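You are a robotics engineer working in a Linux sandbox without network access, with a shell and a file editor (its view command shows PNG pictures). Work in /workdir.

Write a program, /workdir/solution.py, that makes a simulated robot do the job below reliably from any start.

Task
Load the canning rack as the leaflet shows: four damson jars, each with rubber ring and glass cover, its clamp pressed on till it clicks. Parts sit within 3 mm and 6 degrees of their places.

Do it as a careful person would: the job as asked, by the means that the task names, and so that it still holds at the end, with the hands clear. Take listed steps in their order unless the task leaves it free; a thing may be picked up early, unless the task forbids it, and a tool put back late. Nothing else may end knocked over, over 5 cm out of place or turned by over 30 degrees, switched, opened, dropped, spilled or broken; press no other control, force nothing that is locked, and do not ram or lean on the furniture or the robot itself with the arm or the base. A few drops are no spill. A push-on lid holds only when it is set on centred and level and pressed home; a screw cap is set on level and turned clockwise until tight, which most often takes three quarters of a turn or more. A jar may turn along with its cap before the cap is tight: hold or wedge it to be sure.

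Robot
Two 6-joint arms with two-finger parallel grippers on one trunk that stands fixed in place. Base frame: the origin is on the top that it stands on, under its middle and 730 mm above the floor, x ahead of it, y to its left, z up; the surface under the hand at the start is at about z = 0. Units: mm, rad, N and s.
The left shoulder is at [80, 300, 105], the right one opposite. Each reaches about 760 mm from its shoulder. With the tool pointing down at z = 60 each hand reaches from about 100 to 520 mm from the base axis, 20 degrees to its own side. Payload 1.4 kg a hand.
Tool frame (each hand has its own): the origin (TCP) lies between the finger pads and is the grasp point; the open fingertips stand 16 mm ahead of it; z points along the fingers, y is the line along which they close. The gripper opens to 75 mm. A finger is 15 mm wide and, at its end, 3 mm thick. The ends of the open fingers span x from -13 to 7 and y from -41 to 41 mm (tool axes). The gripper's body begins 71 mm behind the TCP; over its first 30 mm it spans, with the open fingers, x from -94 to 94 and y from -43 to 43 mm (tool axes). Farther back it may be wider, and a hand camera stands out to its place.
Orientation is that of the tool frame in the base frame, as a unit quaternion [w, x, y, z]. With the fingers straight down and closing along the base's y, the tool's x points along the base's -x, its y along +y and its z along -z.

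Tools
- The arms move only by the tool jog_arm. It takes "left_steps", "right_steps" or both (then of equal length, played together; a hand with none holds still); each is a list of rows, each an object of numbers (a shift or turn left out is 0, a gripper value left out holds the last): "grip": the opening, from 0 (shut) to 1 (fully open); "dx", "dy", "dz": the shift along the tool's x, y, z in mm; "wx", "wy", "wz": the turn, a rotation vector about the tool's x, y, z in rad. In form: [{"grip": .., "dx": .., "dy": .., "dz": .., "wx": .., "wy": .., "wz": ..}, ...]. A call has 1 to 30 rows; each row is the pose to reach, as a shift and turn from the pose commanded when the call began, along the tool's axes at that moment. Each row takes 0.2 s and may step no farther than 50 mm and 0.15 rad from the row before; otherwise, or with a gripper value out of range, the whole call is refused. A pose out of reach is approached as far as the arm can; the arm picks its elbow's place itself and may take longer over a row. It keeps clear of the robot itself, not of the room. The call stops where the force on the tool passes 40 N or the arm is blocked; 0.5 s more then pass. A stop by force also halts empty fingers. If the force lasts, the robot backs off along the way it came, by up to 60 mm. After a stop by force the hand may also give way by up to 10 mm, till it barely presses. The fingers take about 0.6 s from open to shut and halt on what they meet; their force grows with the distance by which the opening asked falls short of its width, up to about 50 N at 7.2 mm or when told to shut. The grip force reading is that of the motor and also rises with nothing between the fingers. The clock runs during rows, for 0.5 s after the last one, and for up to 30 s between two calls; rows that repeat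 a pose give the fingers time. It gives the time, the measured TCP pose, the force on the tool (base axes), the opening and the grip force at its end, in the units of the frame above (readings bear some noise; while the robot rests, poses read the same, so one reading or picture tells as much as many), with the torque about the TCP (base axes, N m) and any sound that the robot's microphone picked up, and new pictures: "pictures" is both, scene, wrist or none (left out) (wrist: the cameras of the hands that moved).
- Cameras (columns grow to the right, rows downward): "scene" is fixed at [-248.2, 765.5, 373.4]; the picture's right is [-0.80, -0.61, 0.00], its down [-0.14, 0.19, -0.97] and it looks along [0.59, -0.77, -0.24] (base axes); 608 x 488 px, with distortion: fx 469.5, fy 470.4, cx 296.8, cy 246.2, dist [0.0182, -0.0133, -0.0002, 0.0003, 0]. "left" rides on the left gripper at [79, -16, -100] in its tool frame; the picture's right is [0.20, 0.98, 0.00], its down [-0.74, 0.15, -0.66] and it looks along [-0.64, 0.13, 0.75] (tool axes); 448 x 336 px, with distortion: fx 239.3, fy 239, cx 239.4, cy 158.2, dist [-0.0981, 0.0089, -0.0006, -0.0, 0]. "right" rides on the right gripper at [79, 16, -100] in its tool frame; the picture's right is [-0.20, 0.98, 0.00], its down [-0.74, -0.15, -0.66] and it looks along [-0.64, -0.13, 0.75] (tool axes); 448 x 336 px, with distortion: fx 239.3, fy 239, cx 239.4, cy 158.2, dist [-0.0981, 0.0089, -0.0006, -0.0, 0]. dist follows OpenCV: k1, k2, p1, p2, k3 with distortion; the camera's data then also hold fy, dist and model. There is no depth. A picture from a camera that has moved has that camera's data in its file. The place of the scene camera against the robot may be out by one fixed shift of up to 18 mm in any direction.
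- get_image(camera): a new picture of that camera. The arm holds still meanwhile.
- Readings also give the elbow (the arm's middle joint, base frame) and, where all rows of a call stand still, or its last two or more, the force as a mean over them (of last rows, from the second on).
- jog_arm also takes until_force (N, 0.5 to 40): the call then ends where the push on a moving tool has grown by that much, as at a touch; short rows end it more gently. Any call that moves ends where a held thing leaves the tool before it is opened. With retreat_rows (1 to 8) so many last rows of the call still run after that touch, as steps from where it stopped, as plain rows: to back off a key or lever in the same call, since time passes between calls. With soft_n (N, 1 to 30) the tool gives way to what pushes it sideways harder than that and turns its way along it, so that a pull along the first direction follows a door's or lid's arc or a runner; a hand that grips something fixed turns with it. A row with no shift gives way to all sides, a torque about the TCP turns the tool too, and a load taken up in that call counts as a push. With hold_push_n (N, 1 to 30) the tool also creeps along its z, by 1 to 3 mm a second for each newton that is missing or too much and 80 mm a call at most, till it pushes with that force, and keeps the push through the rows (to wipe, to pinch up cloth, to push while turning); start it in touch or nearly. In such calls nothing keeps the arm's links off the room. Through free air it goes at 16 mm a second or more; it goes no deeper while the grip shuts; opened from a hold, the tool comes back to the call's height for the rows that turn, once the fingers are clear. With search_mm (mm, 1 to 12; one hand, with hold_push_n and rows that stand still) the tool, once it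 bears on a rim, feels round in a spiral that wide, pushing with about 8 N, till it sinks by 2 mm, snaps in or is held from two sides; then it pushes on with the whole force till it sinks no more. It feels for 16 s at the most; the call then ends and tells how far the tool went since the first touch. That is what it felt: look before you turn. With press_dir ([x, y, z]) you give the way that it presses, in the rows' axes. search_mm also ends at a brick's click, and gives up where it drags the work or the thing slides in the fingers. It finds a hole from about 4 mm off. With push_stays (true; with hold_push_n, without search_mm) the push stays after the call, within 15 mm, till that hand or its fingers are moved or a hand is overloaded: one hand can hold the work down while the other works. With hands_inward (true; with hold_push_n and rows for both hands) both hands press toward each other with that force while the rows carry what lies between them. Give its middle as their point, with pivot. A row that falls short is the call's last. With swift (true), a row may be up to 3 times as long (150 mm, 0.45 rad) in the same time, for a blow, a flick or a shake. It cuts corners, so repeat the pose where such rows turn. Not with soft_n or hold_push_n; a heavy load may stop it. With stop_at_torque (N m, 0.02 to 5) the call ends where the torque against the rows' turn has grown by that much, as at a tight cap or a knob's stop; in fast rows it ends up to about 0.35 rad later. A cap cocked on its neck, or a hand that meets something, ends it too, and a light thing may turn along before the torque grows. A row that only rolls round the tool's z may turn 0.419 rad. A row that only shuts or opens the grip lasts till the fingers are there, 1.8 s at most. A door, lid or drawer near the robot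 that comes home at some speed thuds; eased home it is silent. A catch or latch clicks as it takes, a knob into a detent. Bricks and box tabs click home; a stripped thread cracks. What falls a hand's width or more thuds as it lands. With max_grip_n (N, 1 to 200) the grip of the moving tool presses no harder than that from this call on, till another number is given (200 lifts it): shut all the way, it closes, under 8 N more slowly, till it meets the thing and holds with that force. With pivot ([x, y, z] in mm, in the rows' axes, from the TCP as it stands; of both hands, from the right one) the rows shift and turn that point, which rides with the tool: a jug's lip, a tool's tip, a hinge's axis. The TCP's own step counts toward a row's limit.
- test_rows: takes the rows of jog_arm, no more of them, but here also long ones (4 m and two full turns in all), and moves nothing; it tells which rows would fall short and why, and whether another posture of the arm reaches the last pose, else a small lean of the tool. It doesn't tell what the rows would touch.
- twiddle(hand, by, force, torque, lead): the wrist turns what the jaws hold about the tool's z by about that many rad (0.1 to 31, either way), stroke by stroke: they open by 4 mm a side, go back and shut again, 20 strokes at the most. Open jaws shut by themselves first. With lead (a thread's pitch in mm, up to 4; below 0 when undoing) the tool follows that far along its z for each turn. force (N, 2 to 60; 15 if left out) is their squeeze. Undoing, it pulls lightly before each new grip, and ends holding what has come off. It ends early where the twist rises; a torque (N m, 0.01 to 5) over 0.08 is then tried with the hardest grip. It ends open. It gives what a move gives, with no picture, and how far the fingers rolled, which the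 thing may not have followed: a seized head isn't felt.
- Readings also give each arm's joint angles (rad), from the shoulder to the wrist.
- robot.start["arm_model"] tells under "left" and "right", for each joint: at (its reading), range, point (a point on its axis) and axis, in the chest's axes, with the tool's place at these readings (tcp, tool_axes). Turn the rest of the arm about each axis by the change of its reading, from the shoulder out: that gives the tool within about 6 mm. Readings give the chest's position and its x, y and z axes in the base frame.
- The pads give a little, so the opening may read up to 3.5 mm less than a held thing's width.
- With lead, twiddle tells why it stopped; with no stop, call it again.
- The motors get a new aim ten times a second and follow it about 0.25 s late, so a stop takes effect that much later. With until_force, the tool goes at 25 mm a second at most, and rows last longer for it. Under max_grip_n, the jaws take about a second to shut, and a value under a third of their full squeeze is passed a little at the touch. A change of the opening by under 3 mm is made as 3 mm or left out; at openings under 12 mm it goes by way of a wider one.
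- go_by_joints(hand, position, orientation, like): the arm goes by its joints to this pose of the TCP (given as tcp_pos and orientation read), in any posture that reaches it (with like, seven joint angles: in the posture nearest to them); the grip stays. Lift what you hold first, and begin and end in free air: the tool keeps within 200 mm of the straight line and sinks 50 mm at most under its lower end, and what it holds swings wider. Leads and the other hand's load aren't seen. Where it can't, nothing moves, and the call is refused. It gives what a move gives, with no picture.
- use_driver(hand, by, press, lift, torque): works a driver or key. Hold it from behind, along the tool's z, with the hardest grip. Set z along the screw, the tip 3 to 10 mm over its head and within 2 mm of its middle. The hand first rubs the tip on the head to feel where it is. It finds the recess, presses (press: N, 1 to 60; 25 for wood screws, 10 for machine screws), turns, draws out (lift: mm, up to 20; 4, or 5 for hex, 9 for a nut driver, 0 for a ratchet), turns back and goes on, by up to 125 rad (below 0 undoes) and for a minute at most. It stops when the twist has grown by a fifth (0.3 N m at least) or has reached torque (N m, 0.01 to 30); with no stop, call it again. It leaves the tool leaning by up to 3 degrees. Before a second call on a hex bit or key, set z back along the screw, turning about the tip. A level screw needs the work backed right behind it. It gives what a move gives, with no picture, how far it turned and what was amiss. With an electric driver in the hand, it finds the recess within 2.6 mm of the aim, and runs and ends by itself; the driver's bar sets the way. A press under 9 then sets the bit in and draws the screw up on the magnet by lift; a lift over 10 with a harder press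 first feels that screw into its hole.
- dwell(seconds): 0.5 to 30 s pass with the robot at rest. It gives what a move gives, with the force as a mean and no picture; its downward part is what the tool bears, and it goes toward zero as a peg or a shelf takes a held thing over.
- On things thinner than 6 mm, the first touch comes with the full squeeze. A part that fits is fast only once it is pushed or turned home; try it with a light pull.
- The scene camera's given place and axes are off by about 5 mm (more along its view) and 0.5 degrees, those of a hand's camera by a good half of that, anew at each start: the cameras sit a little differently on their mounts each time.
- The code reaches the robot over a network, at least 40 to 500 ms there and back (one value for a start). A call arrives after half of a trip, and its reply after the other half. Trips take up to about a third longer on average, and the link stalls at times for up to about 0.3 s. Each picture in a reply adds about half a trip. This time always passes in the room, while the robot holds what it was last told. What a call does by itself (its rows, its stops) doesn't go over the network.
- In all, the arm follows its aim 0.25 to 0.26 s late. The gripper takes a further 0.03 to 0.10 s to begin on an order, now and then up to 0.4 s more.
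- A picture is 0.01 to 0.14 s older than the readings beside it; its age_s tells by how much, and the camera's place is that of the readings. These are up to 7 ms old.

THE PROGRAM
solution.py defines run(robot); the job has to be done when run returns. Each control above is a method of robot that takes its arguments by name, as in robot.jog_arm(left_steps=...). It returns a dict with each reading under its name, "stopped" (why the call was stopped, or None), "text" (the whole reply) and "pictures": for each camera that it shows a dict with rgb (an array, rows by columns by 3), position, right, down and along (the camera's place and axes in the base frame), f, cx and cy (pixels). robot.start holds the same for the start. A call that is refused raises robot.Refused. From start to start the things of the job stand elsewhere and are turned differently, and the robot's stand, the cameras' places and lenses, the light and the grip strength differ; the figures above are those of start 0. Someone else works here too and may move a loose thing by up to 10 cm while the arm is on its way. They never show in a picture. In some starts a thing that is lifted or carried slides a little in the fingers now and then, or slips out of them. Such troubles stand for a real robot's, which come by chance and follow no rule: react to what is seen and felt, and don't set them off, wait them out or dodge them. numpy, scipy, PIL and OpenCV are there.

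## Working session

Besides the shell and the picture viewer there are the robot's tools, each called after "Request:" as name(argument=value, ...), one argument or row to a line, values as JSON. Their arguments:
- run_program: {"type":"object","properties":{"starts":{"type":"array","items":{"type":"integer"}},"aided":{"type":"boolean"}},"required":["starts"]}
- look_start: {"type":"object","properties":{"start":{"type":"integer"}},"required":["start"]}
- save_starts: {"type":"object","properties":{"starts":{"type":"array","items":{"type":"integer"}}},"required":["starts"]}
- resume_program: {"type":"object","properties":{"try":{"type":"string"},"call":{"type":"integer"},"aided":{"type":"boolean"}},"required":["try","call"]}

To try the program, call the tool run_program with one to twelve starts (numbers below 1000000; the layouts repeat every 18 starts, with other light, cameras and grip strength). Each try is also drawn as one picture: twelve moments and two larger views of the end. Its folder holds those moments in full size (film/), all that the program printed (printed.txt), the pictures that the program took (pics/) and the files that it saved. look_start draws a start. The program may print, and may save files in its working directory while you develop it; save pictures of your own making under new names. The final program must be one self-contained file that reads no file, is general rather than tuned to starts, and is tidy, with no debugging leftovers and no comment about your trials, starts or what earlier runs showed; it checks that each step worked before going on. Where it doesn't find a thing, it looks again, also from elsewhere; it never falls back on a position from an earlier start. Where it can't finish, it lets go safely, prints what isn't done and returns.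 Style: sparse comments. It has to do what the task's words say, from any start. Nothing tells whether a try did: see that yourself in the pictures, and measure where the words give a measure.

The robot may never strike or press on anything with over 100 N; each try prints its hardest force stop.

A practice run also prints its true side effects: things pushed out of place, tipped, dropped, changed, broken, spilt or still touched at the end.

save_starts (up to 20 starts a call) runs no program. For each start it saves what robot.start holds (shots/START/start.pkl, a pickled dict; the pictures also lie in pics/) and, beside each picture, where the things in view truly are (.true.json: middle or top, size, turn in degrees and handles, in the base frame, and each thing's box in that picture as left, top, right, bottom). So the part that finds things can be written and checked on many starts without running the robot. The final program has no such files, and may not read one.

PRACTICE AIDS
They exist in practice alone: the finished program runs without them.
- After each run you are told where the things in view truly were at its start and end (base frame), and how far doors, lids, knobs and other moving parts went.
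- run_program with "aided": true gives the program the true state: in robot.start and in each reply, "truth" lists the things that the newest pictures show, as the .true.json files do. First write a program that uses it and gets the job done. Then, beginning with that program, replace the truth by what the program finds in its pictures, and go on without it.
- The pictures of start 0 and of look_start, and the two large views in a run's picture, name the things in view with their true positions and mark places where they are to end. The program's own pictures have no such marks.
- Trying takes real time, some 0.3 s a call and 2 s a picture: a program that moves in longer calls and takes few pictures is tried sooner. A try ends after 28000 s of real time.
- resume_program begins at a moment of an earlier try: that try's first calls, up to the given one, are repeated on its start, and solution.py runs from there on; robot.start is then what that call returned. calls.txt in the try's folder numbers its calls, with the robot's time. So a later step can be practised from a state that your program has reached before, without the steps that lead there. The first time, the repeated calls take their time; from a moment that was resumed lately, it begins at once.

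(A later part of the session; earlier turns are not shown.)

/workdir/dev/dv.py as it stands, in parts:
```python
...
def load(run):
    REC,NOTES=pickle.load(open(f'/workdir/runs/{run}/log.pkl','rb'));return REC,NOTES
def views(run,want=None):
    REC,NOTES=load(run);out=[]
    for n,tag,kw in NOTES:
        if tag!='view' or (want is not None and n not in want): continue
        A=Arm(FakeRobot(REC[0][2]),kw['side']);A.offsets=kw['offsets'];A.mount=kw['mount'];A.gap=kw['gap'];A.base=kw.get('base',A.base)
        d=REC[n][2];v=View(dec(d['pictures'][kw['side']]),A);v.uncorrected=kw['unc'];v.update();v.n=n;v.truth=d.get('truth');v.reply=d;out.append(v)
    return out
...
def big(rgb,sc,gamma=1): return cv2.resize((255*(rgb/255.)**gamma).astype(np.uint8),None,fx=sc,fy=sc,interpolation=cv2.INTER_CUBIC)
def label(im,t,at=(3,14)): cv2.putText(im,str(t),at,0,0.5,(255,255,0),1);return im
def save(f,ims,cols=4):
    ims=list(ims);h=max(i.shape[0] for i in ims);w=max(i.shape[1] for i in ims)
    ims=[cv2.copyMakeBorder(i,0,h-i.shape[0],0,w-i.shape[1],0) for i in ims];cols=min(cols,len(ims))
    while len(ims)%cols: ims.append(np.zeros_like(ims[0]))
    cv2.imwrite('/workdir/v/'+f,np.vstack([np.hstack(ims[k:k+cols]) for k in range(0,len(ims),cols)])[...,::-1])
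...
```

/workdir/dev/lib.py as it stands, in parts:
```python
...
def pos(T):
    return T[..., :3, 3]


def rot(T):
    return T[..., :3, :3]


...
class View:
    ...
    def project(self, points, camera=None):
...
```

```bash
cd /workdir && cat src/e_room.py src/g_bench.py; cat dev/build.sh dev/rec.py dev/aid.py dev/state.sh dev/dv.py dev/e10.py
```

```text
# ------------------------------------------------------------ keeping clear

class Solid:
    """A box with rounded upright edges; with no half sides, a cylinder."""

    def __init__(self, T, low, high, radius=0., half=(0, 0)):
        self.back = inv(T @ frame([0, 0, (low + high) / 2]))
        self.height, self.radius, self.half = (high - low) / 2, radius, np.array(half, float)

    def distance(self, points):
        p = np.abs(points @ rot(self.back).T + pos(self.back))
        q = p[..., :2] - self.half
        side = norm(np.maximum(q, 0)) + np.minimum(q.max(-1), 0) - self.radius
        end = p[..., 2] - self.height
        return np.hypot(np.maximum(side, 0), np.maximum(end, 0)) + np.minimum(np.maximum(side, end), 0)


def hand_balls(gap):
    """Balls (x, y, z, radius) that fill the hand, in the tool's frame."""
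    sections = np.r_[np.linspace(*FINGER_SECTIONS[:2], 5), np.linspace(*FINGER_SECTIONS[1:], 5)[1:]]
    skin = np.linspace(sections[:, :2], sections[:, 2:], 5).reshape(-1, 3)
    fingers = np.concatenate([finger_points(skin, side, gap) for side in (-1, 1)])
    body = [[x, y, -84, 20] for x in (-76, -44, -12) for y in np.linspace(-1, 1, 4) * max(gap / 2 + 8, 26)]
    return np.r_[np.c_[fingers, np.zeros(len(fingers))], body, [[-44, 0, -120, 36], [15, 0, -118, 16], [45, 0, -116, 16]]]


def arm_balls(arm, a, gap, extra=None):
    """Centres (..., n, 3) and radii of balls that fill an arm and what it holds."""
    shoulder, elbow, pitch, centre, ahead, T = links(arm.base, a)
    hand = np.r_[hand_balls(gap), [np.r_[pos(arm.nominal_mount) - 10 * arm.nominal_mount[:3, 2], 25]]]
    if extra is not None:
        hand = np.r_[hand, extra]
    big = [(centre, 40), (centre + 45 * ahead, 38), ((centre + pitch) / 2 + 40 * ahead, 38), (pitch, 42)]
    big += [(elbow + u * (pitch - elbow), 45) for u in (0, .25, .5, .75)]
    big += [(shoulder + u * (elbow - shoulder), 42) for u in (.3, .55, .8)]
    return (np.concatenate([apply(T, hand[:, :3]), np.stack([b[0] for b in big], -2)], -2),
            np.r_[hand[:, 3], [b[1] for b in big]])


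def own_base_distance(arm, centres, radii):
    post = Solid(arm.base, -105, 50, 52)
    return (post.distance(centres[..., :-3, :]) - radii[:-3]).min(-1)


class Space:
    """What one arm has to keep clear of."""

    def __init__(self, arm, solids, other, gap=None, held=None):
        self.arm, self.solids, self.held = arm, solids, held
        self.gap = arm.gap if gap is None else gap
        centres, radii = arm_balls(other, other.angles, other.gap)
        self.other = np.c_[centres, radii + 12][radii > 0]

    def clearance(self, a):
        centres, radii = arm_balls(self.arm, np.nan_to_num(a), self.gap, self.held)
        clear = own_base_distance(self.arm, centres, radii)
        flat = centres.reshape(-1, 3)
        middle = (flat.min(0) + flat.max(0)) / 2
        span = norm(flat - middle).max() + 100
        for solid in self.solids:
            if solid.distance(middle) < span:
                clear = np.minimum(clear, (solid.distance(centres) - radii).min(-1))
        big = centres[..., radii > 0, None, :]
        apart = norm(big - self.other[:, :3]) - radii[radii > 0, None] - self.other[:, 3]
        return np.where(np.isnan(a).any(-1), -99, np.minimum(clear, apart.min((-1, -2))))

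    def passable(self, corners, margin, ends):
        """Whether a chain of joint poses keeps the margin, less near ends that are tighter."""
        path = joint_path(corners)
        tips = pos(forward(self.arm.base, path))
        need = np.full(len(path), float(margin))
        for end, clear in ends:
            need = np.minimum(need, clear - 1.5 + .35 * norm(tips - end))
        return all(np.all(self.clearance(path[k::3]) > need[k::3]) for k in (1, 0, 2) if k < len(path))

    def route(self, start, goal, margin=16., rng=None):
        """Joint poses leading from start to goal, or None."""
        ends = [(pos(forward(self.arm.base, a)), float(self.clearance(a))) for a in (start, goal)]

        def raised(a, lift, fold):
            b = a + np.array([0, -lift - fold, fold * .8, .2 * fold + .6 * lift, 0, 0])
            return np.clip(b, JOINT_LOW + self.arm.offsets + .05, JOINT_HIGH + self.arm.offsets - .05)

        tries = [[start, goal]]
        for fold, lift in sorted(product((0, .2, .45), (.08, .16, .26, .4, .6)), key=lambda t: 1.5 * t[0] + t[1]):
            tries += [[start, raised(start, lift, fold), raised(goal, lift, fold), goal]]
        for corners in tries:
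            if self.passable(corners, margin, ends):
                return joint_path(corners)
        rng = rng or np.random.default_rng(0)
        for _ in range(80):
            a, b = (raised(end, rng.uniform(.05, .5), rng.uniform(-.2, .4)) for end in (start, goal))
            via = raised((a + b) / 2 + rng.normal(0, .25, 6), rng.uniform(0, .4), 0)
            if self.passable([start, a, via, b, goal], margin, ends):
                return joint_path([start, a, via, b, goal])
        return None


def joint_path(corners, step=.025):
    return np.concatenate([np.linspace(a, b, 1 + int(np.abs(b - a).max() / step), endpoint=False)
                           for a, b in zip(corners, corners[1:])] + [[corners[-1]]])


# ---------------------------------------------------------------- the bench

BOARD_HALF = (177., 470.)
PARKED = np.radians([50., -26., 6., -30., 0., 0.])


class Bench:
    """The robot with what it knows of the things before it."""

    def __init__(self, robot):
        self.arms = [Arm(robot, 'left'), Arm(robot, 'right')]
        self.rng = np.random.default_rng(1)
        self.rack = None
        self.things = []
        self.surveyed = False
        self.sightings = []

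    def other(self, arm):
        return self.arms[arm is self.arms[0]]

    def solids(self, skip=()):
        solids = [Solid(frame(), -500, 0, 3000), Solid(frame(), 0, 900, 55)]
        solids += [Solid(arm.nominal_base, -105, -101, 0, (40, 102)) for arm in self.arms]
        if not self.surveyed:
            solids.append(Solid(frame(), 0, 100, 3000))
        if self.rack is None:
            return solids + [Solid(frame([800, 0, 0]), 0, 300, 0, (290, 900))]
        rack = self.rack
        solids.append(Solid(rack, -100, BOARD_Z - PLATE_Z, 0, BOARD_HALF))
        solids.append(Solid(rack, -8, CUP_HEIGHT, PLATE_RADIUS))
        solids += [Solid(rack @ frame([0, y, 0]), 0, 56 - PLATE_Z, 0, (32, 6)) for y in (-110, 110)]
        leaflet = rack @ frame([BOARD_HALF[0] - 4, 345, -PLATE_Z], about(1, .61))
        solids.append(Solid(leaflet @ frame([40, 0, 0]), -20, 335, 0, (40, 228)))
        return solids + [thing.solid() for thing in self.things if thing not in skip]

    def space(self, arm, skip=(), gap=None):
        return Space(arm, self.solids(skip), self.other(arm), gap)

    def travel(self, arm, goal, space=None, speed=35.):
        """Through free air to the given joint angles."""
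        for _ in range(3):
            path = (space or self.space(arm)).route(arm.angles, goal, rng=self.rng)
            if path is None:
                raise Trouble('no clear way')
            if arm.follow(path[1:] if len(path) > 1 else path, speed):
                return
        raise Trouble('the arm was stopped on its way')

    def park(self, arm):
        goal = PARKED * [arm.sign, 1, 1, 1, 1, 1]
        if np.abs(arm.angles - goal).max() > .1:
            self.travel(arm, goal)

    def vantages(self, arm, target, distance, slant=40., spread=(50, 25), count=3000, margin=25):
        """Joint poses from which the camera has the target in the clear part of its picture."""
        rng = self.rng
        heading, lean = rng.uniform(0, 2 * np.pi, count), np.radians(slant) * np.sqrt(rng.uniform(0, 1, count))
        ray = np.c_[np.sin(lean) * np.cos(heading), np.sin(lean) * np.sin(heading), -np.cos(lean)]
        aim = unit(np.c_[rng.uniform(-1, 1, (count, 2)) * spread / 239 + [-.04, -.33], np.ones(count)])
        R = turn(ray * rng.uniform(0, 2 * np.pi, (count, 1))) @ aligning(aim, ray)
        a = arm.solve(frame(target - ray * rng.uniform(*distance, (count, 1)), R) @ inv(arm.mount))
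        a = a[(arm.room(a) > .08) & (np.abs(a[:, 4]) < .8)][:300]
        return a[self.space(arm).clearance(a) > margin] if len(a) else a

    def look_from(self, arm, choices):
        """A view from the first of the joint poses that the arm can get to."""
        for a in choices[:5]:
            try:
                self.travel(arm, a)
                return arm.look()
            except Trouble:
                continue
        return None

    def note_rack(self, view):
        T = sight_rack(view, self.rack)
        if T is not None:
            self.sightings.append((view, inv(view.camera) @ T))
        return T

    def find_rack(self, arm):
        for x, y in product((360, 260, 460), (0, 180, -180, 360, -360)):
            choices = self.vantages(arm, np.array([x, y, PLATE_Z]), (230, 300))
            view = self.look_from(arm, choices[np.argsort(norm(choices - arm.angles))])
            T = view and sight_rack(view)
            if T is not None:
                return max((T @ frame(R=about(2, k * np.pi / 2)) for k in range(4)), key=lambda F: F[0, 0])
        return None

    def tune(self):
        """Find the rack, and by it each arm's errors."""
        for arm in self.arms[::-1]:
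            self.park(arm)
        views = []
        for arm in self.arms:
            if self.rack is None:
                T = self.find_rack(arm)
                if T is None:
                    self.park(arm)
                    continue
                self.rack = frame([T[0, 3], T[1, 3], PLATE_Z], about(2, np.arctan2(T[1, 0], T[0, 0])))
            choices = self.vantages(arm, pos(self.rack), (190, 290), 45)
            picked = [choices[np.argmin(norm(choices - arm.angles))]]
            while len(picked) < 7:
                apart = norm((choices[:, None] - picked) * [1, 2, 2, 1.5, 1, .5]).min(1)
                picked.append(choices[np.argsort(-apart)[len(choices) // 20]])
            own = []
            while picked:
                a = picked.pop(int(np.argmin(norm(picked - arm.angles))))
                own += filter(None, [self.look_from(arm, [a])])
            arm.mount, share = find_mount(own)
            for view in own:
                view.update()
                self.note_rack(view)
            self.rack, error = calibrate(self.arms, self.sightings, self.rack)
            say('tune', arm.side, share, len(self.sightings), error, pos(self.rack), np.degrees(arm.offsets))
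            self.park(arm)
            views += own
        for view in views:
            view.update()
        return views
#!/bin/sh
# build.sh [main file]: dev build
cd /workdir
if [ -n "$1" ]; then cat $(ls src/*.py | grep -v z_run) "$@" dev/rec.py > solution.py; else cat src/*.py dev/rec.py > solution.py; fi
cat src/*.py > dev/lib.py
python3 -m py_compile solution.py


# ---- dev recorder
import pickle, sys, time, traceback
np.set_printoptions(precision=2, suppress=True, linewidth=200)
REC = []
class Rec:
    def __init__(s, robot):
        s.r = robot; s.start = robot.start; s.Refused = robot.Refused; s.truth = robot.start.get('truth'); s.n = 0
        REC.append(('start', {}, s.slim(robot.start)))
    def slim(s, d):
        d = dict(d)
        d['pictures'] = {c: dict(p, rgb=cv2.imencode('.png', np.asarray(p['rgb']))[1]) for c, p in (d.get('pictures') or {}).items()}
        return d
    def __getattr__(s, name):
        def call(**kw):
            d = getattr(s.r, name)(**kw); s.n += 1
            REC.append((name, kw, s.slim(d)))
            if d.get('truth'): s.truth = d['truth']
            return d
        return call
NOTES = []
def note(tag, **kw):
    NOTES.append((len(REC) - 1, tag, kw))
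OUT = []
def say(*a):
    OUT.append(f'[{len(REC)-1}] ' + ' '.join(str(np.round(x, 2)) if isinstance(x, (float, np.floating)) else str(x) for x in a))
_init = View.__init__
def _vinit(self, picture, arm):
    _init(self, picture, arm); self.n = len(REC) - 1
    note('view', side=arm.side, unc=self.uncorrected, offsets=arm.offsets.copy(), mount=arm.mount.copy(), base=arm.base.copy(), gap=arm.gap)
View.__init__ = _vinit
_run = run
def run(robot):
    t0 = time.process_time()
    try: _run(Rec(robot))
    except Exception:
        OUT.append(traceback.format_exc()); print(traceback.format_exc()[-900:])
    OUT.append(f'cpu {time.process_time()-t0:.0f}')
    pickle.dump((REC, NOTES), open('log.pkl', 'wb')); open('out.txt', 'w').write('\n'.join(OUT) + '\n')


class Tr:
    def __init__(s,t):
        s.t=t;s.name=t['name'];s.c=np.array(t['centre'],float)
    def solid(s):
        if 'jar' in s.name and 'cover' not in s.name: return Solid(frame(s.c),-40,36,30 if s.t['tilt']<5 else 45)
        return Solid(frame(s.c),-30,15 if 'clamp' in s.name else 5,36 if 'clamp' in s.name else 29)
def alltruth():
    out={}
    for name,kw,d in REC:
        for t in d.get('truth') or []:
            if t['name'] in('damson jar','rubber sealing ring','glass jar cover','spring clamp'): out[t['name'],tuple(np.round(np.array(t['centre'])/8))]=t
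    return [Tr(t) for t in out.values()]
def near(robot,name,p):
    L=[t for t in robot.truth if t['name']==name];t=min(L,key=lambda t:norm(np.array(t['centre'])-p));return t
def tt(t): return f"{t['centre']} tilt {t['tilt']} yaw {t['yaw']} z {t['foot_top_z']} size {t['size']}"
def keep(B):
    say('STATE',repr([[np.round(a.offsets,5).tolist(),np.round(a.mount,5).tolist(),np.round(a.command,5).tolist(),np.round(a.base,6).tolist()] for a in B.arms]+[np.round(B.rack,5).tolist()]))

def heading(A,p): return np.degrees(np.arctan2(p[1]-300*A.sign,p[0]-60))
def restore(B,S):
    for a,s in zip(B.arms,S):
        a.offsets,a.mount,a.command,a.base=map(np.array,s);a.doubt=.3
    B.rack=np.array(S[2]);B.surveyed=True
def snap(robot,A,name,tag=''):
    v=A.look();t=near(robot,name,pos(A.pose));say(tag,'tcp',pos(A.pose),'gap',A.gap,'F',A.force,tt(t),A.sounds);A.sounds='';return t
def goto(B,A,G,skip=(),held=None):
    a=A.solve(G)
    if A.room(a)<0: raise Trouble(f'no ik {np.degrees(a)}')
    B.travel(A,a,Space(A,B.solids(skip),B.other(A),held=held));A.settle(G)
def rackerr(B,A):
    T=sight_rack(A.look(),B.rack);return B.rack if T is None else T
def closeups(B,A,p,n=4,dist=(125,150),slant=65):
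    ch=B.vantages(A,p,dist,slant,(30,20),6000,10)
    cams=pos(forward(A.base,ch)@A.mount);pk=[int(np.argmax(cams[:,2]))]
    while len(pk)<n: pk.append(int(np.argmax(norm(cams[:,None]-cams[pk]).min(1))))
    for k in pk: B.look_from(A,[ch[k]])
#!/bin/sh
# state.sh run call -> dev/st.py
cd /workdir; echo "STATE=$(grep "^\[$2\] STATE" runs/$1/out.txt | tail -1 | sed 's/.*STATE //')" > dev/st.py
import sys,pickle,types
sys.path.insert(0,'/workdir/dev')
from lib import *
np.set_printoptions(precision=2, suppress=True, linewidth=200)
def dec(p): return dict(p,rgb=cv2.imdecode(p['rgb'],1)) if np.ndim(p['rgb'])<3 else p
class FakeRobot:
    def __init__(s,start): s.start=start
def load(run):
    REC,NOTES=pickle.load(open(f'/workdir/runs/{run}/log.pkl','rb'));return REC,NOTES
def views(run,want=None):
    REC,NOTES=load(run);out=[]
    for n,tag,kw in NOTES:
        if tag!='view' or (want is not None and n not in want): continue
        A=Arm(FakeRobot(REC[0][2]),kw['side']);A.offsets=kw['offsets'];A.mount=kw['mount'];A.gap=kw['gap'];A.base=kw.get('base',A.base)
        d=REC[n][2];v=View(dec(d['pictures'][kw['side']]),A);v.uncorrected=kw['unc'];v.update();v.n=n;v.truth=d.get('truth');v.reply=d;out.append(v)
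    return out
def shot(s,side):
    st=pickle.load(open(f'/workdir/shots/{s}/start.pkl','rb'));A=Arm(FakeRobot(st),side);return View(st['pictures'][side],A)
def poly(im,uv,col=(0,255,0),sc=1,closed=True,o=(0,0)):
    cv2.polylines(im,[np.round(((np.clip(uv,-3000,3000)-o+.5)*sc-.5)*8).astype(np.int32)],closed,col,1,cv2.LINE_AA,3)
def dotsat(im,uv,col=(0,255,0),sc=1,o=(0,0),r=1):
    for p in np.reshape(uv,(-1,2)): cv2.circle(im,tuple(np.round(((np.clip(p,-3000,3000)-o+.5)*sc-.5)*8).astype(int).tolist()),int(r*8),col,-1,cv2.LINE_AA,3)
def big(rgb,sc,gamma=1): return cv2.resize((255*(rgb/255.)**gamma).astype(np.uint8),None,fx=sc,fy=sc,interpolation=cv2.INTER_CUBIC)
def label(im,t,at=(3,14)): cv2.putText(im,str(t),at,0,0.5,(255,255,0),1);return im
def save(f,ims,cols=4):
    ims=list(ims);h=max(i.shape[0] for i in ims);w=max(i.shape[1] for i in ims)
    ims=[cv2.copyMakeBorder(i,0,h-i.shape[0],0,w-i.shape[1],0) for i in ims];cols=min(cols,len(ims))
    while len(ims)%cols: ims.append(np.zeros_like(ims[0]))
    cv2.imwrite('/workdir/v/'+f,np.vstack([np.hstack(ims[k:k+cols]) for k in range(0,len(ims),cols)])[...,::-1])
def grid(im,sc,o=(0,0),step=20):
    for x in range(-(-int(o[0])//step)*step,int(o[0]+im.shape[1]/sc),step):
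        X=int((x-o[0]+.5)*sc);cv2.line(im,(X,0),(X,8),(255,255,0));cv2.putText(im,str(x),(X+2,18),0,.35,(255,255,0))
        for y in range(-(-int(o[1])//step)*step,int(o[1]+im.shape[0]/sc),step):
            Y=int((y-o[1]+.5)*sc);cv2.circle(im,(X,Y),1,(255,255,0),-1);cv2.putText(im,str(y),(2,Y),0,.35,(255,255,0))
    return im
def run(robot):
    B=Bench(robot);restore(B,STATE);L,R=B.arms;A=R;J,RI,CO='damson jar','rubber sealing ring','glass jar cover'
    for dz,F in ((7,3),(7,10),(3,3),(3,10)):
        A.grip(75);t=snap(robot,A,RI,f'--- {dz} {F}');c=np.array(t['centre']);c[2]=27
        G=frame(c+[0,0,dz],tool_axes(heading(A,c)*0,10));A.straight(shifted(G,[0,0,25]),10);A.settle(shifted(G,[0,0,25]));A.straight(G,8);A.settle(G)
        A.grip(0,F);snap(robot,A,RI,'shut')
        for k in (5,10,18,30,45):
            ok=A.straight(shifted(G,[0,0,k]),4);snap(robot,A,RI,A.stop)
            if not ok: break
        else: A.straight(shifted(G,[0,0,8]),8);A.settle(shifted(G,[0,0,8]));A.straight(G,4)
```

```bash
cd /workdir && cat runs/013_start2/out.txt | cut -c1-220; cat runs/012_start2/out.txt | grep -v STATE | cut -c1-220; cat dev/e9.py; ls runs/013_start2 runs/013_start2/film v | head -100
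```

```text
[2] --- 7 3 tcp [ 291.66 -190.39   67.01] gap 75.0 F [ 1.1  0.5 -0.6] [292.0, -190.0, 27.0] tilt 0 yaw -90.0 z [26.0, 29.0] size [57.0, 56.0, 2.0] 
[11] shut tcp [ 290.23 -189.96   34.46] gap 56.9 F [-0.8  0.3  1.3] [292.0, -190.0, 27.0] tilt 0 yaw -90.0 z [26.0, 29.0] size [57.0, 56.0, 2.0] 
[13] None tcp [ 291.11 -189.88   39.3 ] gap 56.5 F [-0.1  1.1 -1.8] [292.0, -190.0, 31.0] tilt 0 yaw -91.0 z [30.0, 33.0] size [57.0, 56.0, 2.0] 
[15] None tcp [ 291.19 -191.07   44.22] gap 56.4 F [-0.6 -0.1 -1.5] [293.0, -191.0, 31.0] tilt 1 yaw -90.0 z [29.0, 33.0] size [57.0, 56.0, 2.0] 
[17] stopped in row 6 (right hand): the held thing left the tool; the commanded pose is now the measured one tcp [ 291.37 -189.32   51.84] gap 41.3 F [ 0.   0.2 -1.2] [293.0, -190.0, 27.0] tilt 0 yaw -91.0 z [26.0, 29.0]
[19] --- 7 10 tcp [ 291.23 -189.39   51.6 ] gap 75.0 F [ 1.6  0.4 -0.7] [293.0, -190.0, 27.0] tilt 0 yaw -91.0 z [26.0, 29.0] size [57.0, 56.0, 2.0] 
[36] shut tcp [ 290.53 -190.59   33.88] gap 56.5 F [ 0.3  0.5 -0.2] [293.0, -191.0, 28.0] tilt 0 yaw -91.0 z [26.0, 29.0] size [57.0, 56.0, 2.0] 
[38] None tcp [ 291.39 -190.62   37.95] gap 55.7 F [-0.8  0.3 -1.5] [293.0, -191.0, 31.0] tilt 0 yaw -90.0 z [30.0, 33.0] size [57.0, 56.0, 2.0] 
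[40] None tcp [ 291.78 -190.3    43.04] gap 56.2 F [-0.7 -0.4 -2.6] [294.0, -190.0, 28.0] tilt 0 yaw -90.0 z [27.0, 30.0] size [57.0, 56.0, 2.0] 
[42] stopped in row 5 (right hand): the held thing left the tool; the commanded pose is now the measured one tcp [ 292.98 -190.15   51.35] gap 45.0 F [ 0.1  0.  -1.6] [294.0, -190.0, 27.0] tilt 0 yaw -89.0 z [26.0, 29.0]
[44] --- 3 3 tcp [ 292.59 -190.33   51.33] gap 75.0 F [ 0.5 -1.   0.6] [294.0, -190.0, 27.0] tilt 0 yaw -89.0 z [26.0, 29.0] size [57.0, 56.0, 2.0] 
[57] shut tcp [ 294.71 -189.49   30.4 ] gap 56.8 F [-1.1 -0.3  4.7] [294.0, -189.0, 27.0] tilt 0 yaw -89.0 z [26.0, 29.0] size [57.0, 56.0, 2.0] 
[59] None tcp [ 293.4  -189.99   34.89] gap 56.5 F [ 0.2  0.4 -2. ] [292.0, -190.0, 31.0] tilt 0 yaw -90.0 z [29.0, 32.0] size [57.0, 56.0, 2.0] 
[61] None tcp [ 293.24 -190.52   39.85] gap 56.5 F [ 0.   1.1 -1.5] [292.0, -191.0, 28.0] tilt 0 yaw -90.0 z [26.0, 29.0] size [57.0, 56.0, 2.0] 
[63] stopped in row 6 (right hand): the held thing left the tool; the commanded pose is now the measured one tcp [ 293.11 -189.83   48.06] gap 49.1 F [-0.4  0.3 -1.5] [291.0, -190.0, 27.0] tilt 0 yaw -91.0 z [26.0, 29.0]
[65] --- 3 10 tcp [ 293.   -189.88   47.66] gap 75.0 F [-0.5 -0.8 -0.1] [291.0, -190.0, 27.0] tilt 0 yaw -91.0 z [26.0, 29.0] size [57.0, 56.0, 2.0] 
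[70] shut tcp [ 291.53 -189.75   30.1 ] gap 56.8 F [ 0.4 -1.3  5.9] [291.0, -190.0, 27.0] tilt 0 yaw -91.0 z [26.0, 29.0] size [57.0, 56.0, 2.0] 
[72] None tcp [ 290.94 -190.24   33.88] gap 56.8 F [ 0.7 -0.1 -1.9] [290.0, -191.0, 30.0] tilt 0 yaw -90.0 z [29.0, 32.0] size [57.0, 56.0, 2.0] 
[74] None tcp [ 290.68 -190.16   40.73] gap 56.4 F [-0.8 -0.1 -1.3] [292.0, -190.0, 31.0] tilt 0 yaw -91.0 z [29.0, 32.0] size [57.0, 56.0, 2.0] 
[76] None tcp [ 290.98 -190.07   48.49] gap 40.8 F [-0.1 -0.3 -1.7] [291.0, -190.0, 32.0] tilt 0 yaw -92.0 z [31.0, 34.0] size [57.0, 56.0, 2.0] 
[78] None tcp [ 291.14 -189.92   59.84] gap 26.2 F [-0.2  1.  -1.6] [295.0, -190.0, 42.0] tilt 0 yaw -101.0 z [40.0, 43.0] size [57.0, 56.0, 2.0] 
[80] None tcp [ 289.53 -190.7    73.69] gap 26.2 F [ 0.   0.  -1.2] [294.0, -190.0, 56.0] tilt 0 yaw -102.0 z [55.0, 57.0] size [57.0, 56.0, 2.0] 
cpu 1
[18] tune left 0.97 7 0.66 [378.63  -0.28  18.  ] [-0.01  0.37 -0.22 -1.91  0.71  1.43]
[33] tune right 0.97 14 0.77 [378.83   0.26  18.  ] [ 0.17  0.6   0.02  0.36 -1.06 -4.35]
[44]  tcp [391.44 195.05 120.92] gap 75.0 F [1.  0.5 1.3] [392.0, 195.0, 47.0] tilt 0 yaw -81.0 z [12.0, 82.0] size [58.0, 58.0, 70.0] 
[47]  tcp [391.64 195.26  73.23] gap 75.0 F [ 0.8 -0.3 -0.3] [392.0, 195.0, 47.0] tilt 0 yaw -81.0 z [12.0, 82.0] size [58.0, 58.0, 70.0] 
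[49]  tcp [392.33 194.99  73.13] gap 57.0 F [1.3 0.4 1. ] [392.0, 194.0, 47.0] tilt 1 yaw -81.0 z [12.0, 83.0] size [58.0, 58.0, 70.0] 
[51]  tcp [387.01 197.49  98.05] gap 57.0 F [-0.8  1.6 -4.2] [385.0, 197.0, 72.0] tilt 3 yaw -81.0 z [36.0, 109.0] size [58.0, 58.0, 70.0] 
[59] cup [326.83  53.05  18.66]
[60]  tcp [326.25  52.96 103.91] gap 57.0 F [ 0.2 -0.6 -2.2] [325.0, 53.0, 78.0] tilt 2 yaw -107.0 z [42.0, 114.0] size [58.0, 58.0, 70.0] 
[62] down tcp [328.38  52.18  94.2 ] gap 57.0 F [ 3.3 -2.2 -2.2] [328.0, 52.0, 68.0] tilt 2 yaw -106.0 z [32.0, 105.0] size [58.0, 58.0, 70.0] 
[64] down tcp [326.73  51.98  85.5 ] gap 57.0 F [ 0.6 -2.  -2. ] [326.0, 51.0, 60.0] tilt 1 yaw -106.0 z [24.0, 96.0] size [58.0, 58.0, 70.0] 
[66] down tcp [326.56  52.55  80.7 ] gap 57.0 F [-0.4 -0.9  0. ] [325.0, 52.0, 55.0] tilt 2 yaw -107.0 z [19.0, 91.0] size [58.0, 58.0, 70.0] 
[68]  tcp [328.35  52.3   80.51] gap 75.0 F [1.  0.3 0.3] [326.0, 52.0, 53.0] tilt 0 yaw -107.0 z [18.0, 88.0] size [58.0, 58.0, 70.0] 
[70]  tcp [325.43  53.32 137.95] gap 75.0 F [-3.2  1.7 -2.1] [326.0, 52.0, 53.0] tilt 0 yaw -107.0 z [18.0, 88.0] size [58.0, 58.0, 70.0] 
[99]  tcp [ 291.81 -190.13   67.02] gap 75.0 F [1.5 1.5 0.2] [292.0, -190.0, 27.0] tilt 0 yaw -90.0 z [26.0, 29.0] size [57.0, 56.0, 2.0] 
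[105]  tcp [ 291.25 -190.17   34.06] gap 75.0 F [ 0.3  1.2 -0.8] [292.0, -190.0, 27.0] tilt 0 yaw -90.0 z [26.0, 29.0] size [57.0, 56.0, 2.0] 
[107] 3N tcp [ 289.82 -190.85   34.19] gap 56.8 F [0.5 0.6 0.7] [292.0, -189.0, 27.0] tilt 0 yaw -90.0 z [26.0, 29.0] size [57.0, 56.0, 2.0] 
[109] lifted tcp [ 289.87 -189.45   63.17] gap 42.6 F [-1.7 -0.1 -1.4] [293.0, -189.0, 27.0] tilt 0 yaw -90.0 z [26.0, 29.0] size [57.0, 56.0, 2.0] 
[120]  tcp [326.3   52.4  119.25] gap 0.0 F [-2.9 -4.1 -2.5] [293.0, -189.0, 27.0] tilt 0 yaw -90.0 z [26.0, 29.0] size [57.0, 56.0, 2.0] 
[121] top [328.3   51.91  87.51]
[131]  tcp [326.96  50.72 106.06] gap 0.0 F [-0.2  1.6  9.7] [293.0, -189.0, 27.0] tilt 0 yaw -90.0 z [26.0, 29.0] size [57.0, 56.0, 2.0] 
[133] down tcp [326.73  50.67 106.38] gap 0.0 F [-0.1  0.3  9.7] [293.0, -189.0, 27.0] tilt 0 yaw -90.0 z [26.0, 29.0] size [57.0, 56.0, 2.0] 
[135] down tcp [326.47  50.96 105.42] gap 0.0 F [-2.8 -2.  10.7] [293.0, -189.0, 27.0] tilt 0 yaw -90.0 z [26.0, 29.0] size [57.0, 56.0, 2.0] 
[137] down tcp [326.35  50.65 104.98] gap 0.0 F [-1.7  0.5 15.1] [293.0, -189.0, 27.0] tilt 0 yaw -90.0 z [26.0, 29.0] size [57.0, 56.0, 2.0] 
[139]  tcp [342.92  58.44  79.14] gap 74.6 F [-0.8 -0.2  1.6] [293.0, -189.0, 27.0] tilt 0 yaw -90.0 z [26.0, 29.0] size [57.0, 56.0, 2.0] 
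[141]  tcp [339.08  61.97 124.39] gap 74.6 F [-3.5 -4.2 -2. ] [293.0, -189.0, 27.0] tilt 0 yaw -90.0 z [26.0, 29.0] size [57.0, 56.0, 2.0] 
[157]  tcp [291.95 395.56  73.67] gap 75.0 F [-0.9 -0.2  0.1] [292.0, 395.0, 29.0] tilt 0 yaw -90.0 z [23.0, 34.0] size [58.0, 58.0, 11.0] 
[161]  tcp [292.02 394.55  38.9 ] gap 75.0 F [ 0.9  0.8 -0.8] [292.0, 395.0, 29.0] tilt 0 yaw -90.0 z [23.0, 34.0] size [58.0, 58.0, 11.0] 
[163]  tcp [294.21 395.42  39.81] gap 57.4 F [-0.1  0.3 -0.3] [293.0, 394.0, 29.0] tilt 0 yaw -90.0 z [23.0, 34.0] size [58.0, 58.0, 11.0] 
[165] lifted tcp [291.94 394.44  67.13] gap 44.2 F [-1.4 -0.2 -2. ] [292.0, 393.0, 29.0] tilt 0 yaw -90.0 z [23.0, 34.0] size [58.0, 58.0, 11.0] 
[172]  tcp [327.83  52.4  121.86] gap 0.0 F [-1.4  1.   0.1] [492.0, 195.0, 29.0] tilt 0 yaw -90.0 z [23.0, 34.0] size [58.0, 58.0, 11.0] 
[173] top [328.38  53.22  87.87]
[175]  tcp [328.48  52.52 108.43] gap 0.0 F [ 3.  -3.9  1. ] [492.0, 195.0, 29.0] tilt 0 yaw -90.0 z [23.0, 34.0] size [58.0, 58.0, 11.0] 
[177] down tcp [329.82  51.8  107.05] gap 0.0 F [ 2.3 -2.5  1.4] [492.0, 195.0, 29.0] tilt 0 yaw -90.0 z [23.0, 34.0] size [58.0, 58.0, 11.0] 
[179] down tcp [329.8   51.48 102.81] gap 0.0 F [ 2.6 -3.   2.1] [492.0, 195.0, 29.0] tilt 0 yaw -90.0 z [23.0, 34.0] size [58.0, 58.0, 11.0] 
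[181] down tcp [329.58  51.66 102.56] gap 0.0 F [ 0.8 -1.4  3.9] [492.0, 195.0, 29.0] tilt 0 yaw -90.0 z [23.0, 34.0] size [58.0, 58.0, 11.0] 
[183]  tcp [328.39  50.09 103.58] gap 75.0 F [ 0.9 -0.3  2.1] [492.0, 195.0, 29.0] tilt 0 yaw -90.0 z [23.0, 34.0] size [58.0, 58.0, 11.0] 
[185]  tcp [327.4   53.8  143.44] gap 75.0 F [-4.2  2.1 -2.7] [492.0, 195.0, 29.0] tilt 0 yaw -90.0 z [23.0, 34.0] size [58.0, 58.0, 11.0] 
cpu 8
def run(robot):
    B=Bench(robot);B.tune();B.things=alltruth();B.surveyed=True
    L,R=B.arms;J,RI,CO='damson jar','rubber sealing ring','glass jar cover'
    th=lambda n,p:min([t for t in B.things if t.name==n],key=lambda t:norm(t.c[:2]-p))
    t=th(J,(392,195));A=L
    closeups(B,A,t.c+[0,0,15])
    G=frame(t.c+[0,0,75],tool_axes(heading(A,t.c),10));goto(B,A,G);snap(robot,A,J)
    G=shifted(G,[0,0,-48]);A.straight(G,10);A.settle(G);snap(robot,A,J);A.grip(0,25);snap(robot,A,J)
    A.straight(shifted(G,[0,0,30]),10);snap(robot,A,J);B.things.remove(t)
    cup=apply(B.rack,CUPS)[2];G=frame(cup+[0,0,62+25],tool_axes(heading(A,cup),10));goto(B,A,G,held=np.array([[-5,0,35,30],[0,0,0,33.]]))
    cup=apply(rackerr(B,A),CUPS)[2];say('cup',cup);G=frame(cup+[0,0,62+22],rot(G));A.settle(G);snap(robot,A,J)
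    for k in range(3): G=shifted(G,[0,0,-8]);A.straight(G,5,touching=True);snap(robot,A,J,'down')
    A.grip(75);snap(robot,A,J);A.straight(shifted(G,[0,0,55]),10);j=Tr(snap(robot,A,J));B.things.append(j)
    closeups(B,A,j.c+[0,0,30],3)
    c=th(CO,(292,395));closeups(B,A,c.c,4);B.park(A)
    A=R;t=th(RI,(292,-190));closeups(B,A,t.c,4)
    G=frame(t.c+[0,0,40],tool_axes(heading(A,t.c),10));goto(B,A,G);snap(robot,A,RI);keep(B)
    G=shifted(G,[0,0,-33]);A.straight(G,8);A.settle(G);snap(robot,A,RI)
    A.grip(0,3);snap(robot,A,RI,'3N');A.straight(shifted(G,[0,0,30]),8);snap(robot,A,RI,'lifted');keep(B);B.things.remove(t)
    top=j.c+[0,0,35];G=frame(top+[0,0,30],tool_axes(heading(A,top),10));goto(B,A,G,held=np.array([[0,0,5,30.]]));snap(robot,A,RI)
    top=apply(rackerr(B,A)@inv(B.rack),[top])[0]-apply(B.rack,[[0,0,0]])[0]+[377,0,18]-[377,0,18]+pos(B.rack)+(pos(B.rack)-[377,0,18]);say('top',top);G=frame(top+[0,0,16],rot(G));A.settle(G);snap(robot,A,RI);keep(B)
    for k in range(3): G=shifted(G,[0,0,-4]);A.straight(G,5,touching=True);snap(robot,A,RI,'down')
    A.grip(75);snap(robot,A,RI);A.straight(shifted(G,[0,0,45]),10);snap(robot,A,RI);closeups(B,A,top,3);B.park(A);keep(B)
    A=L;t=c
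    G=frame(t.c+[0,0,45],tool_axes(heading(A,t.c),10));goto(B,A,G);snap(robot,A,CO)
    G=shifted(G,[0,0,-35]);A.straight(G,8);A.settle(G);snap(robot,A,CO)
    A.grip(0,15);snap(robot,A,CO);A.straight(shifted(G,[0,0,30]),8);snap(robot,A,CO,'lifted');B.things.remove(t)
    G=frame(top+[0,0,35],tool_axes(heading(A,top),10));goto(B,A,G,held=np.array([[0,0,5,30.]]));snap(robot,A,CO)
    top=apply(rackerr(B,A),[j.c+[0,0,35]-[377,0,18]])[0];say('top',top);G=frame(top+[0,0,22],rot(G));A.settle(G);snap(robot,A,CO);keep(B)
    for k in range(3): G=shifted(G,[0,0,-4]);A.straight(G,5,touching=True);snap(robot,A,CO,'down')
    A.grip(75);snap(robot,A,CO);A.straight(shifted(G,[0,0,45]),10);snap(robot,A,CO);j.c[2]+=10;closeups(B,A,top,3);B.park(A)
    t=th('spring clamp',(237,-346));closeups(B,R,t.c,7,(110,135));keep(B)
runs/013_start2:
calls.txt
film
film.png
log.pkl
out.txt
pics
printed.txt
solution.py

runs/013_start2/film:
00_0s.png
01_19s.png
02_49s.png
03_61s.png
04_82s.png
05_104s.png
06_126s.png
07_161s.png
08_197s.png
09_219s.png
10_258s.png
11_302s.png

v:
a.png
b.png
cal.pkl
cal2.pkl
cal3.pkl
fing.pkl
sc0.png
sc1.png
sc2.png
```

View /workdir/start0/pics/000_scene.png

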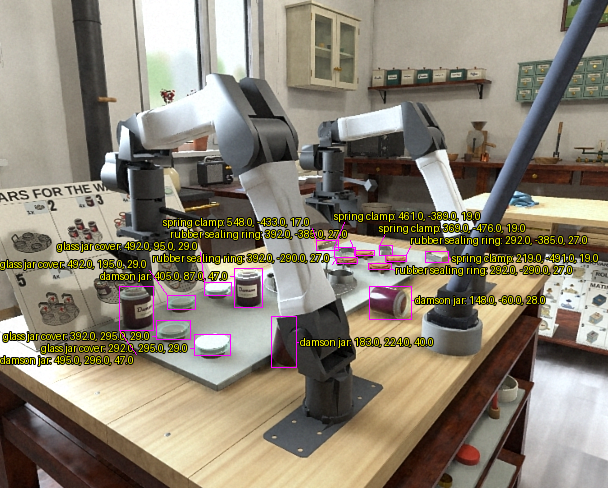

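```bash
cd /workdir && cat > dev/t.py <<'E'
from dv import *
V=views('012_start2')
print([(v.n,v.arm.side,np.round(pos(v.camera)).tolist()) for v in V if 76<v.n<110 or v.n>190])
def crop(v,p,r=45,sc=5,g=.8):
    c=v.project(np.array(p,float));o=np.round(c-r).astype(int)
    im=cv2.copyMakeBorder(v.rgb,200,200,200,200,0)[o[1]+200:o[1]+200+2*r,o[0]+200:o[0]+200+2*r]
    return label(big(im,sc,g),v.n)
ims=[crop(v,(292,395,27),75,3) for v in V if 77<=v.n<=87][:4]+[crop(v,(292,-190,27),75,3) for v in V if 88<=v.n<=97][:4]
save('a.png',ims,4)
E
cd dev && python3 t.py
```

```text
[(79, 'left', [276.0, 389.0, 175.0]), (81, 'left', [292.0, 265.0, 88.0]), (84, 'left', [167.0, 434.0, 92.0]), (86, 'left', [200.0, 319.0, 119.0]), (89, 'right', [245.0, -191.0, 167.0]), (91, 'right', [348.0, -302.0, 93.0]), (94, 'right', [286.0, -64.0, 94.0]), (96, 'right', [230.0, -286.0, 99.0]), (99, 'right', [195.0, -218.0, 156.0]), (105, 'right', [195.0, -219.0, 124.0]), (107, 'right', [194.0, -219.0, 124.0]), (109, 'right', [193.0, -219.0, 152.0]), (191, 'left', [283.0, 173.0, 156.0]), (194, 'right', [274.0, -284.0, 112.0]), (196, 'right', [272.0, -283.0, 112.0]), (198, 'right', [272.0, -285.0, 114.0]), (200, 'right', [272.0, -285.0, 109.0]), (202, 'right', [271.0, -286.0, 114.0]), (204, 'right', [272.0, -286.0, 109.0]), (206, 'right', [270.0, -285.0, 113.0])]
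```

View /workdir/v/a.png

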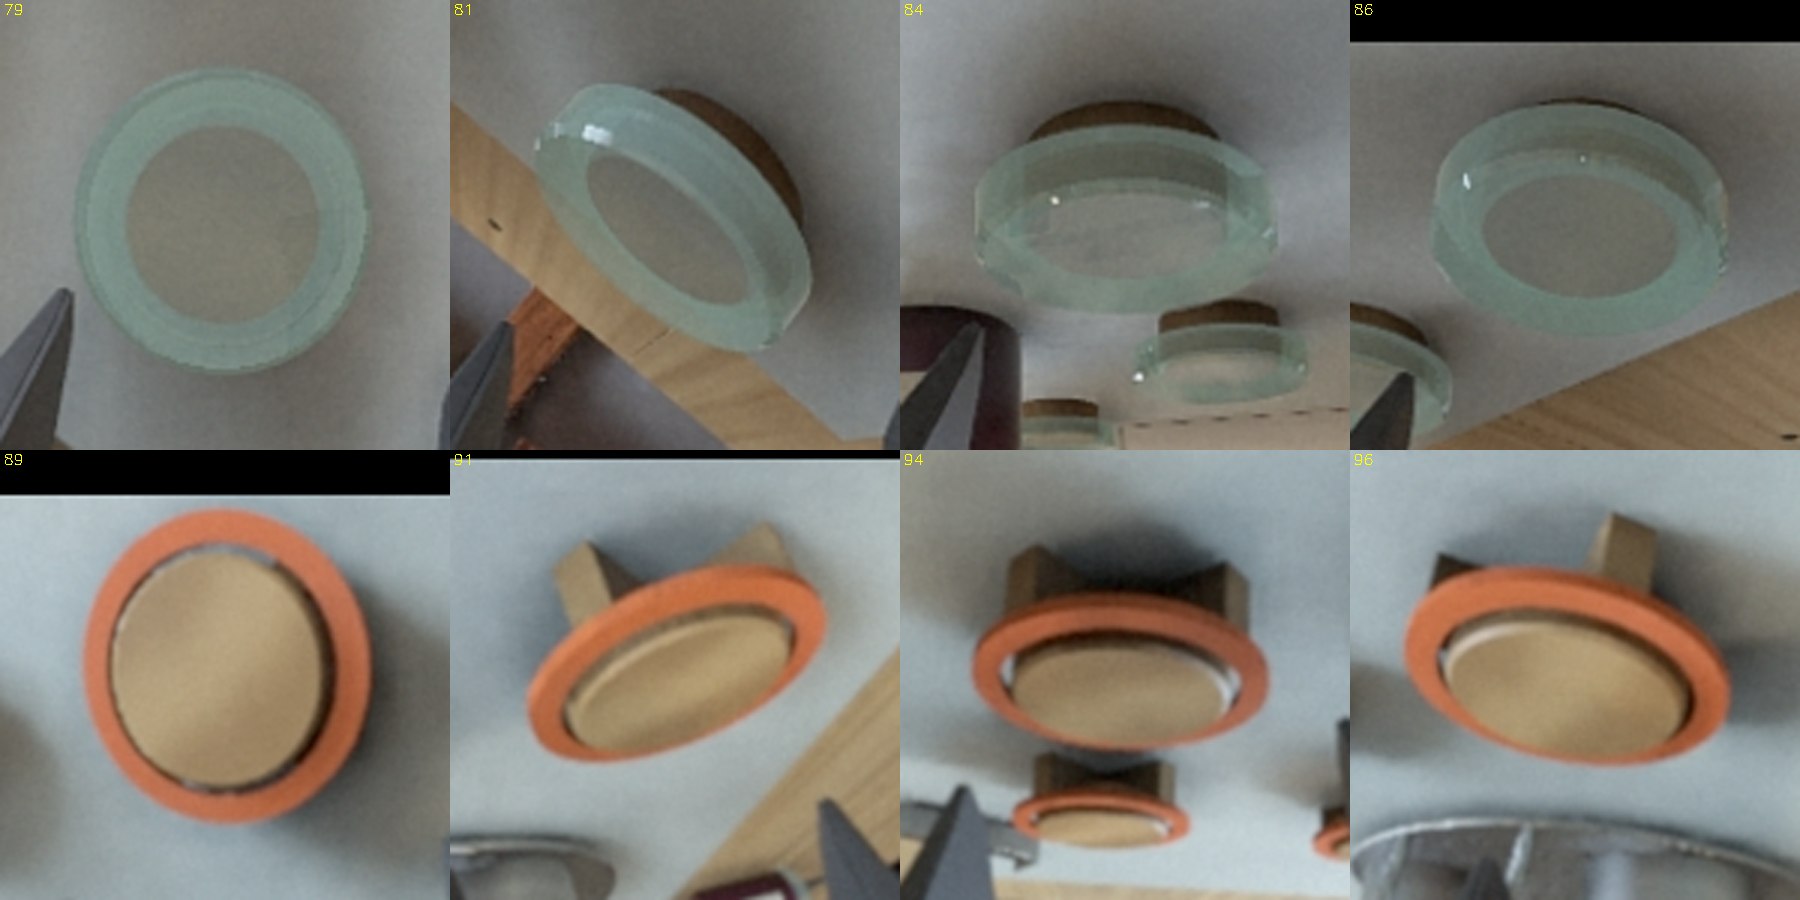

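```bash
cd /workdir/dev && cat > t.py <<'E'
from dv import *
REC,N=load('013_start2')
for n in list(range(9,17))+list(range(68,80)):
    name,kw,d=REC[n]
    if name=='jog_arm':
        rows=kw['right_steps'];print(n,len(rows),{k:v for k,v in kw.items() if k!='right_steps'},rows[0].get('grip'),'t',d['time_s'],'gap',d['right_finger_gap'],'ff',d['right_finger_force'],d['right_force'],d['right_wrist_torque'],d['stopped'])
print(REC[10][2]['text']);print(REC[16][2]['text'])
REC,N=load('012_start2')
for n in (48,50,162,164):
    name,kw,d=REC[n];rows=kw['left_steps'];print(n,len(rows),{k:v for k,v in kw.items() if k!='left_steps'},rows[0].get('grip'),'t',d['time_s'],'gap',d['left_finger_gap'],'ff',d['left_finger_force'],d['left_force'],d['stopped'])
print(REC[164][2]['text'])
print([t for t in REC[0][2]['truth'] if 'board' in t['name'] or 'clamp' in t['name']][:3])
E
python3 t.py; cat ../runs/013_start2/printed.txt | head -20
```

```text
9 2 {} None t 210.2 gap 75.0 ff 0.2 [0.1, 0.6, 0.0] [-0.01, -0.04, -0.03] None
10 3 {'max_grip_n': 3} 0.0 t 212.6 gap 56.9 ff 4.2 [-0.8, 0.3, 1.3] [0.0, -0.04, 0.02] None
12 5 {} None t 214.8 gap 56.5 ff 6.3 [-0.1, 1.1, -1.8] [0.07, -0.04, 0.01] None
14 5 {} None t 217.2 gap 56.4 ff 8.5 [-0.6, -0.1, -1.5] [0.01, -0.02, -0.01] None
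16 6 {} None t 219.2 gap 41.3 ff 0.0 [0.0, 0.2, -1.2] [-0.04, -0.01, 0.0] stopped in row 6 (right hand): the held thing left the tool; the commanded pose is now the measured one
68 7 {} None t 275.6 gap 74.9 ff 0.1 [-0.4, 0.5, 5.7] [-0.18, 0.04, -0.04] None
69 3 {'max_grip_n': 10} 0.0 t 278.0 gap 56.8 ff 7.6 [0.4, -1.3, 5.9] [0.01, 0.03, 0.04] None
71 5 {} None t 279.8 gap 56.8 ff 8.1 [0.7, -0.1, -1.9] [-0.01, -0.03, -0.04] None
73 5 {} None t 282.0 gap 56.4 ff 13.7 [-0.8, -0.1, -1.3] [-0.02, -0.02, -0.02] None
75 6 {} None t 284.0 gap 40.8 ff 0.2 [-0.1, -0.3, -1.7] [0.01, -0.03, -0.03] None
77 7 {} None t 286.2 gap 26.2 ff 8.5 [-0.2, 1.0, -1.6] [-0.01, -0.02, -0.04] None
79 8 {} None t 288.5 gap 26.2 ff 8.2 [0.0, 0.0, -1.2] [0.01, 0.0, 0.04] None
time_s: 212.6
left_tcp_pos: [226.3, 498.0, 297.2]
left_orientation: [0.384, -0.368, 0.829, 0.175]
left_force: [-0.5, 0.6, 0.0]
left_mean force: [0.43, 0.04, -0.69]
left_wrist_torque: [0.01, -0.02, 0.03]
left_finger_gap: 75.0
left_finger_force: 0.0
left_joint angles: [-0.887, -0.48, 0.0, 1.672, 1.08, 1.539, -0.035]
left_elbow: [-4.0, 221.0, 338.9]
right_tcp_pos: [289.1, -188.0, 34.0]
right_orientation: [0.076, -0.043, 0.996, 0.012]
right_force: [-0.8, 0.3, 1.3]
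right_mean force: [-0.18, 0.05, -0.23]
right_wrist_torque: [0.0, -0.04, 0.02]
right_finger_gap: 56.9
right_finger_force: 4.2
right_joint angles: [0.421, 0.017, 0.0, 2.162, 0.812, 1.604, 0.333]
right_elbow: [82.0, -290.0, 369.1]
right joints allow a turn about the tool's z of: [1.745, -2.618]
chest position: [0.1, -0.1, 104.9]
chest axes: [[1.0, 0.0, 0.0], [0.0, 1.0, 0.0], [0.0, 0.0, 1.0]]
time_s: 219.2
left_tcp_pos: [226.1, 498.1, 297.5]
left_orientation: [0.384, -0.368, 0.829, 0.175]
left_force: [0.3, 0.5, -0.4]
left_wrist_torque: [0.01, -0.03, 0.03]
left_finger_gap: 75.0
left_finger_force: 0.0
left_joint angles: [-0.887, -0.48, 0.0, 1.67, 1.08, 1.539, -0.037]
left_elbow: [-5.0, 220.9, 339.0]
right_tcp_pos: [289.9, -186.7, 51.7]
right_orientation: [0.082, -0.035, 0.996, 0.014]
right_force: [0.0, 0.2, -1.2]
right_wrist_torque: [-0.04, -0.01, 0.0]
right_finger_gap: 41.3
right_finger_force: 0.0
right_joint angles: [0.422, -0.01, 0.0, 2.117, 0.874, 1.606, 0.349]
right_elbow: [76.0, -293.0, 369.0]
right joints allow a turn about the tool's z of: [1.745, -2.618]
chest position: [0.1, -0.1, 104.9]
chest axes: [[1.0, 0.0, 0.0], [0.0, 1.0, 0.0], [0.0, 0.0, 1.0]]
stopped in row 6 (right hand): the held thing left the tool; the commanded pose is now the measured one
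48 3 {'max_grip_n': 25} 0.0 t 104.3 gap 57.0 ff 20.9 [1.3, 0.4, 1.0] None
50 7 {} None t 106.5 gap 57.0 ff 21.2 [-0.8, 1.6, -4.2] None
162 3 {'max_grip_n': 15} 0.0 t 279.7 gap 57.4 ff 14.0 [-0.1, 0.3, -0.3] None
164 8 {} None t 281.9 gap 44.2 ff 0.1 [-1.4, -0.2, -2.0] stopped in row 6 (left hand): the held thing left the tool; the commanded pose is now the measured one
time_s: 281.9
left_tcp_pos: [292.0, 390.1, 65.3]
left_orientation: [0.065, -0.181, 0.981, 0.008]
left_force: [-1.4, -0.2, -2.0]
left_wrist_torque: [0.0, -0.07, 0.01]
left_finger_gap: 44.2
left_finger_force: 0.1
left_joint angles: [-0.375, -0.014, 0.0, 2.065, 0.96, 1.56, -0.01]
left_elbow: [74.9, 305.8, 368.9]
right_tcp_pos: [236.7, -507.7, 291.7]
right_orientation: [0.382, 0.347, 0.836, -0.185]
right_force: [0.1, -0.4, 0.8]
right_wrist_torque: [0.07, 0.04, -0.04]
right_finger_gap: 74.6
right_finger_force: 0.0
right_joint angles: [-0.864, -0.454, 0.0, 1.691, 1.028, 1.557, -0.068]
right_elbow: [-2.2, -227.1, 342.2]
left joints allow a turn about the tool's z of: [2.094, -2.094]
chest position: [0.1, -0.1, 104.9]
chest axes: [[1.0, 0.0, 0.0], [0.0, 1.0, 0.0], [0.0, 0.0, 1.0]]
stopped in row 6 (left hand): the held thing left the tool; the commanded pose is now the measured one
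[{'name': 'spring clamp', 'centre': [237.0, -346.0, 19.0], 'size': [66.0, 14.0, 33.0], 'yaw': 150.0, 'tilt': 90, 'foot_top_z': [12.0, 26.0]}, {'name': 'spring clamp', 'centre': [491.0, -453.0, 19.0], 'size': [66.0, 14.0, 33.0], 'yaw': 135.0, 'tilt': 90, 'foot_top_z': [12.0, 26.0]}, {'name': 'spring clamp', 'centre': [503.0, -146.0, 19.0], 'size': [66.0, 14.0, 33.0], 'yaw': -173.0, 'tilt': 90, 'foot_top_z': [12.0, 26.0]}]
```

```bash
cd /workdir/dev && cat > t.py <<'E'
from dv import *
V=views('013_start2')
ims=[]
for v in V:
    if v.n in (11,13,15,38,40,61,74,76,78):
        c=v.project(pos(v.tool)+rot(v.tool)@[0,0,8]);o=np.round(c-[75,60]).astype(int)
        im=v.rgb[o[1]:o[1]+120,o[0]:o[0]+150]
        ims.append(label(big(im,4,.7),f'{v.n} gap {v.gap} z {v.tool[2,3]:.1f}'))
save('a.png',ims,3)
E
python3 t.py
```

```text
(no output)
```

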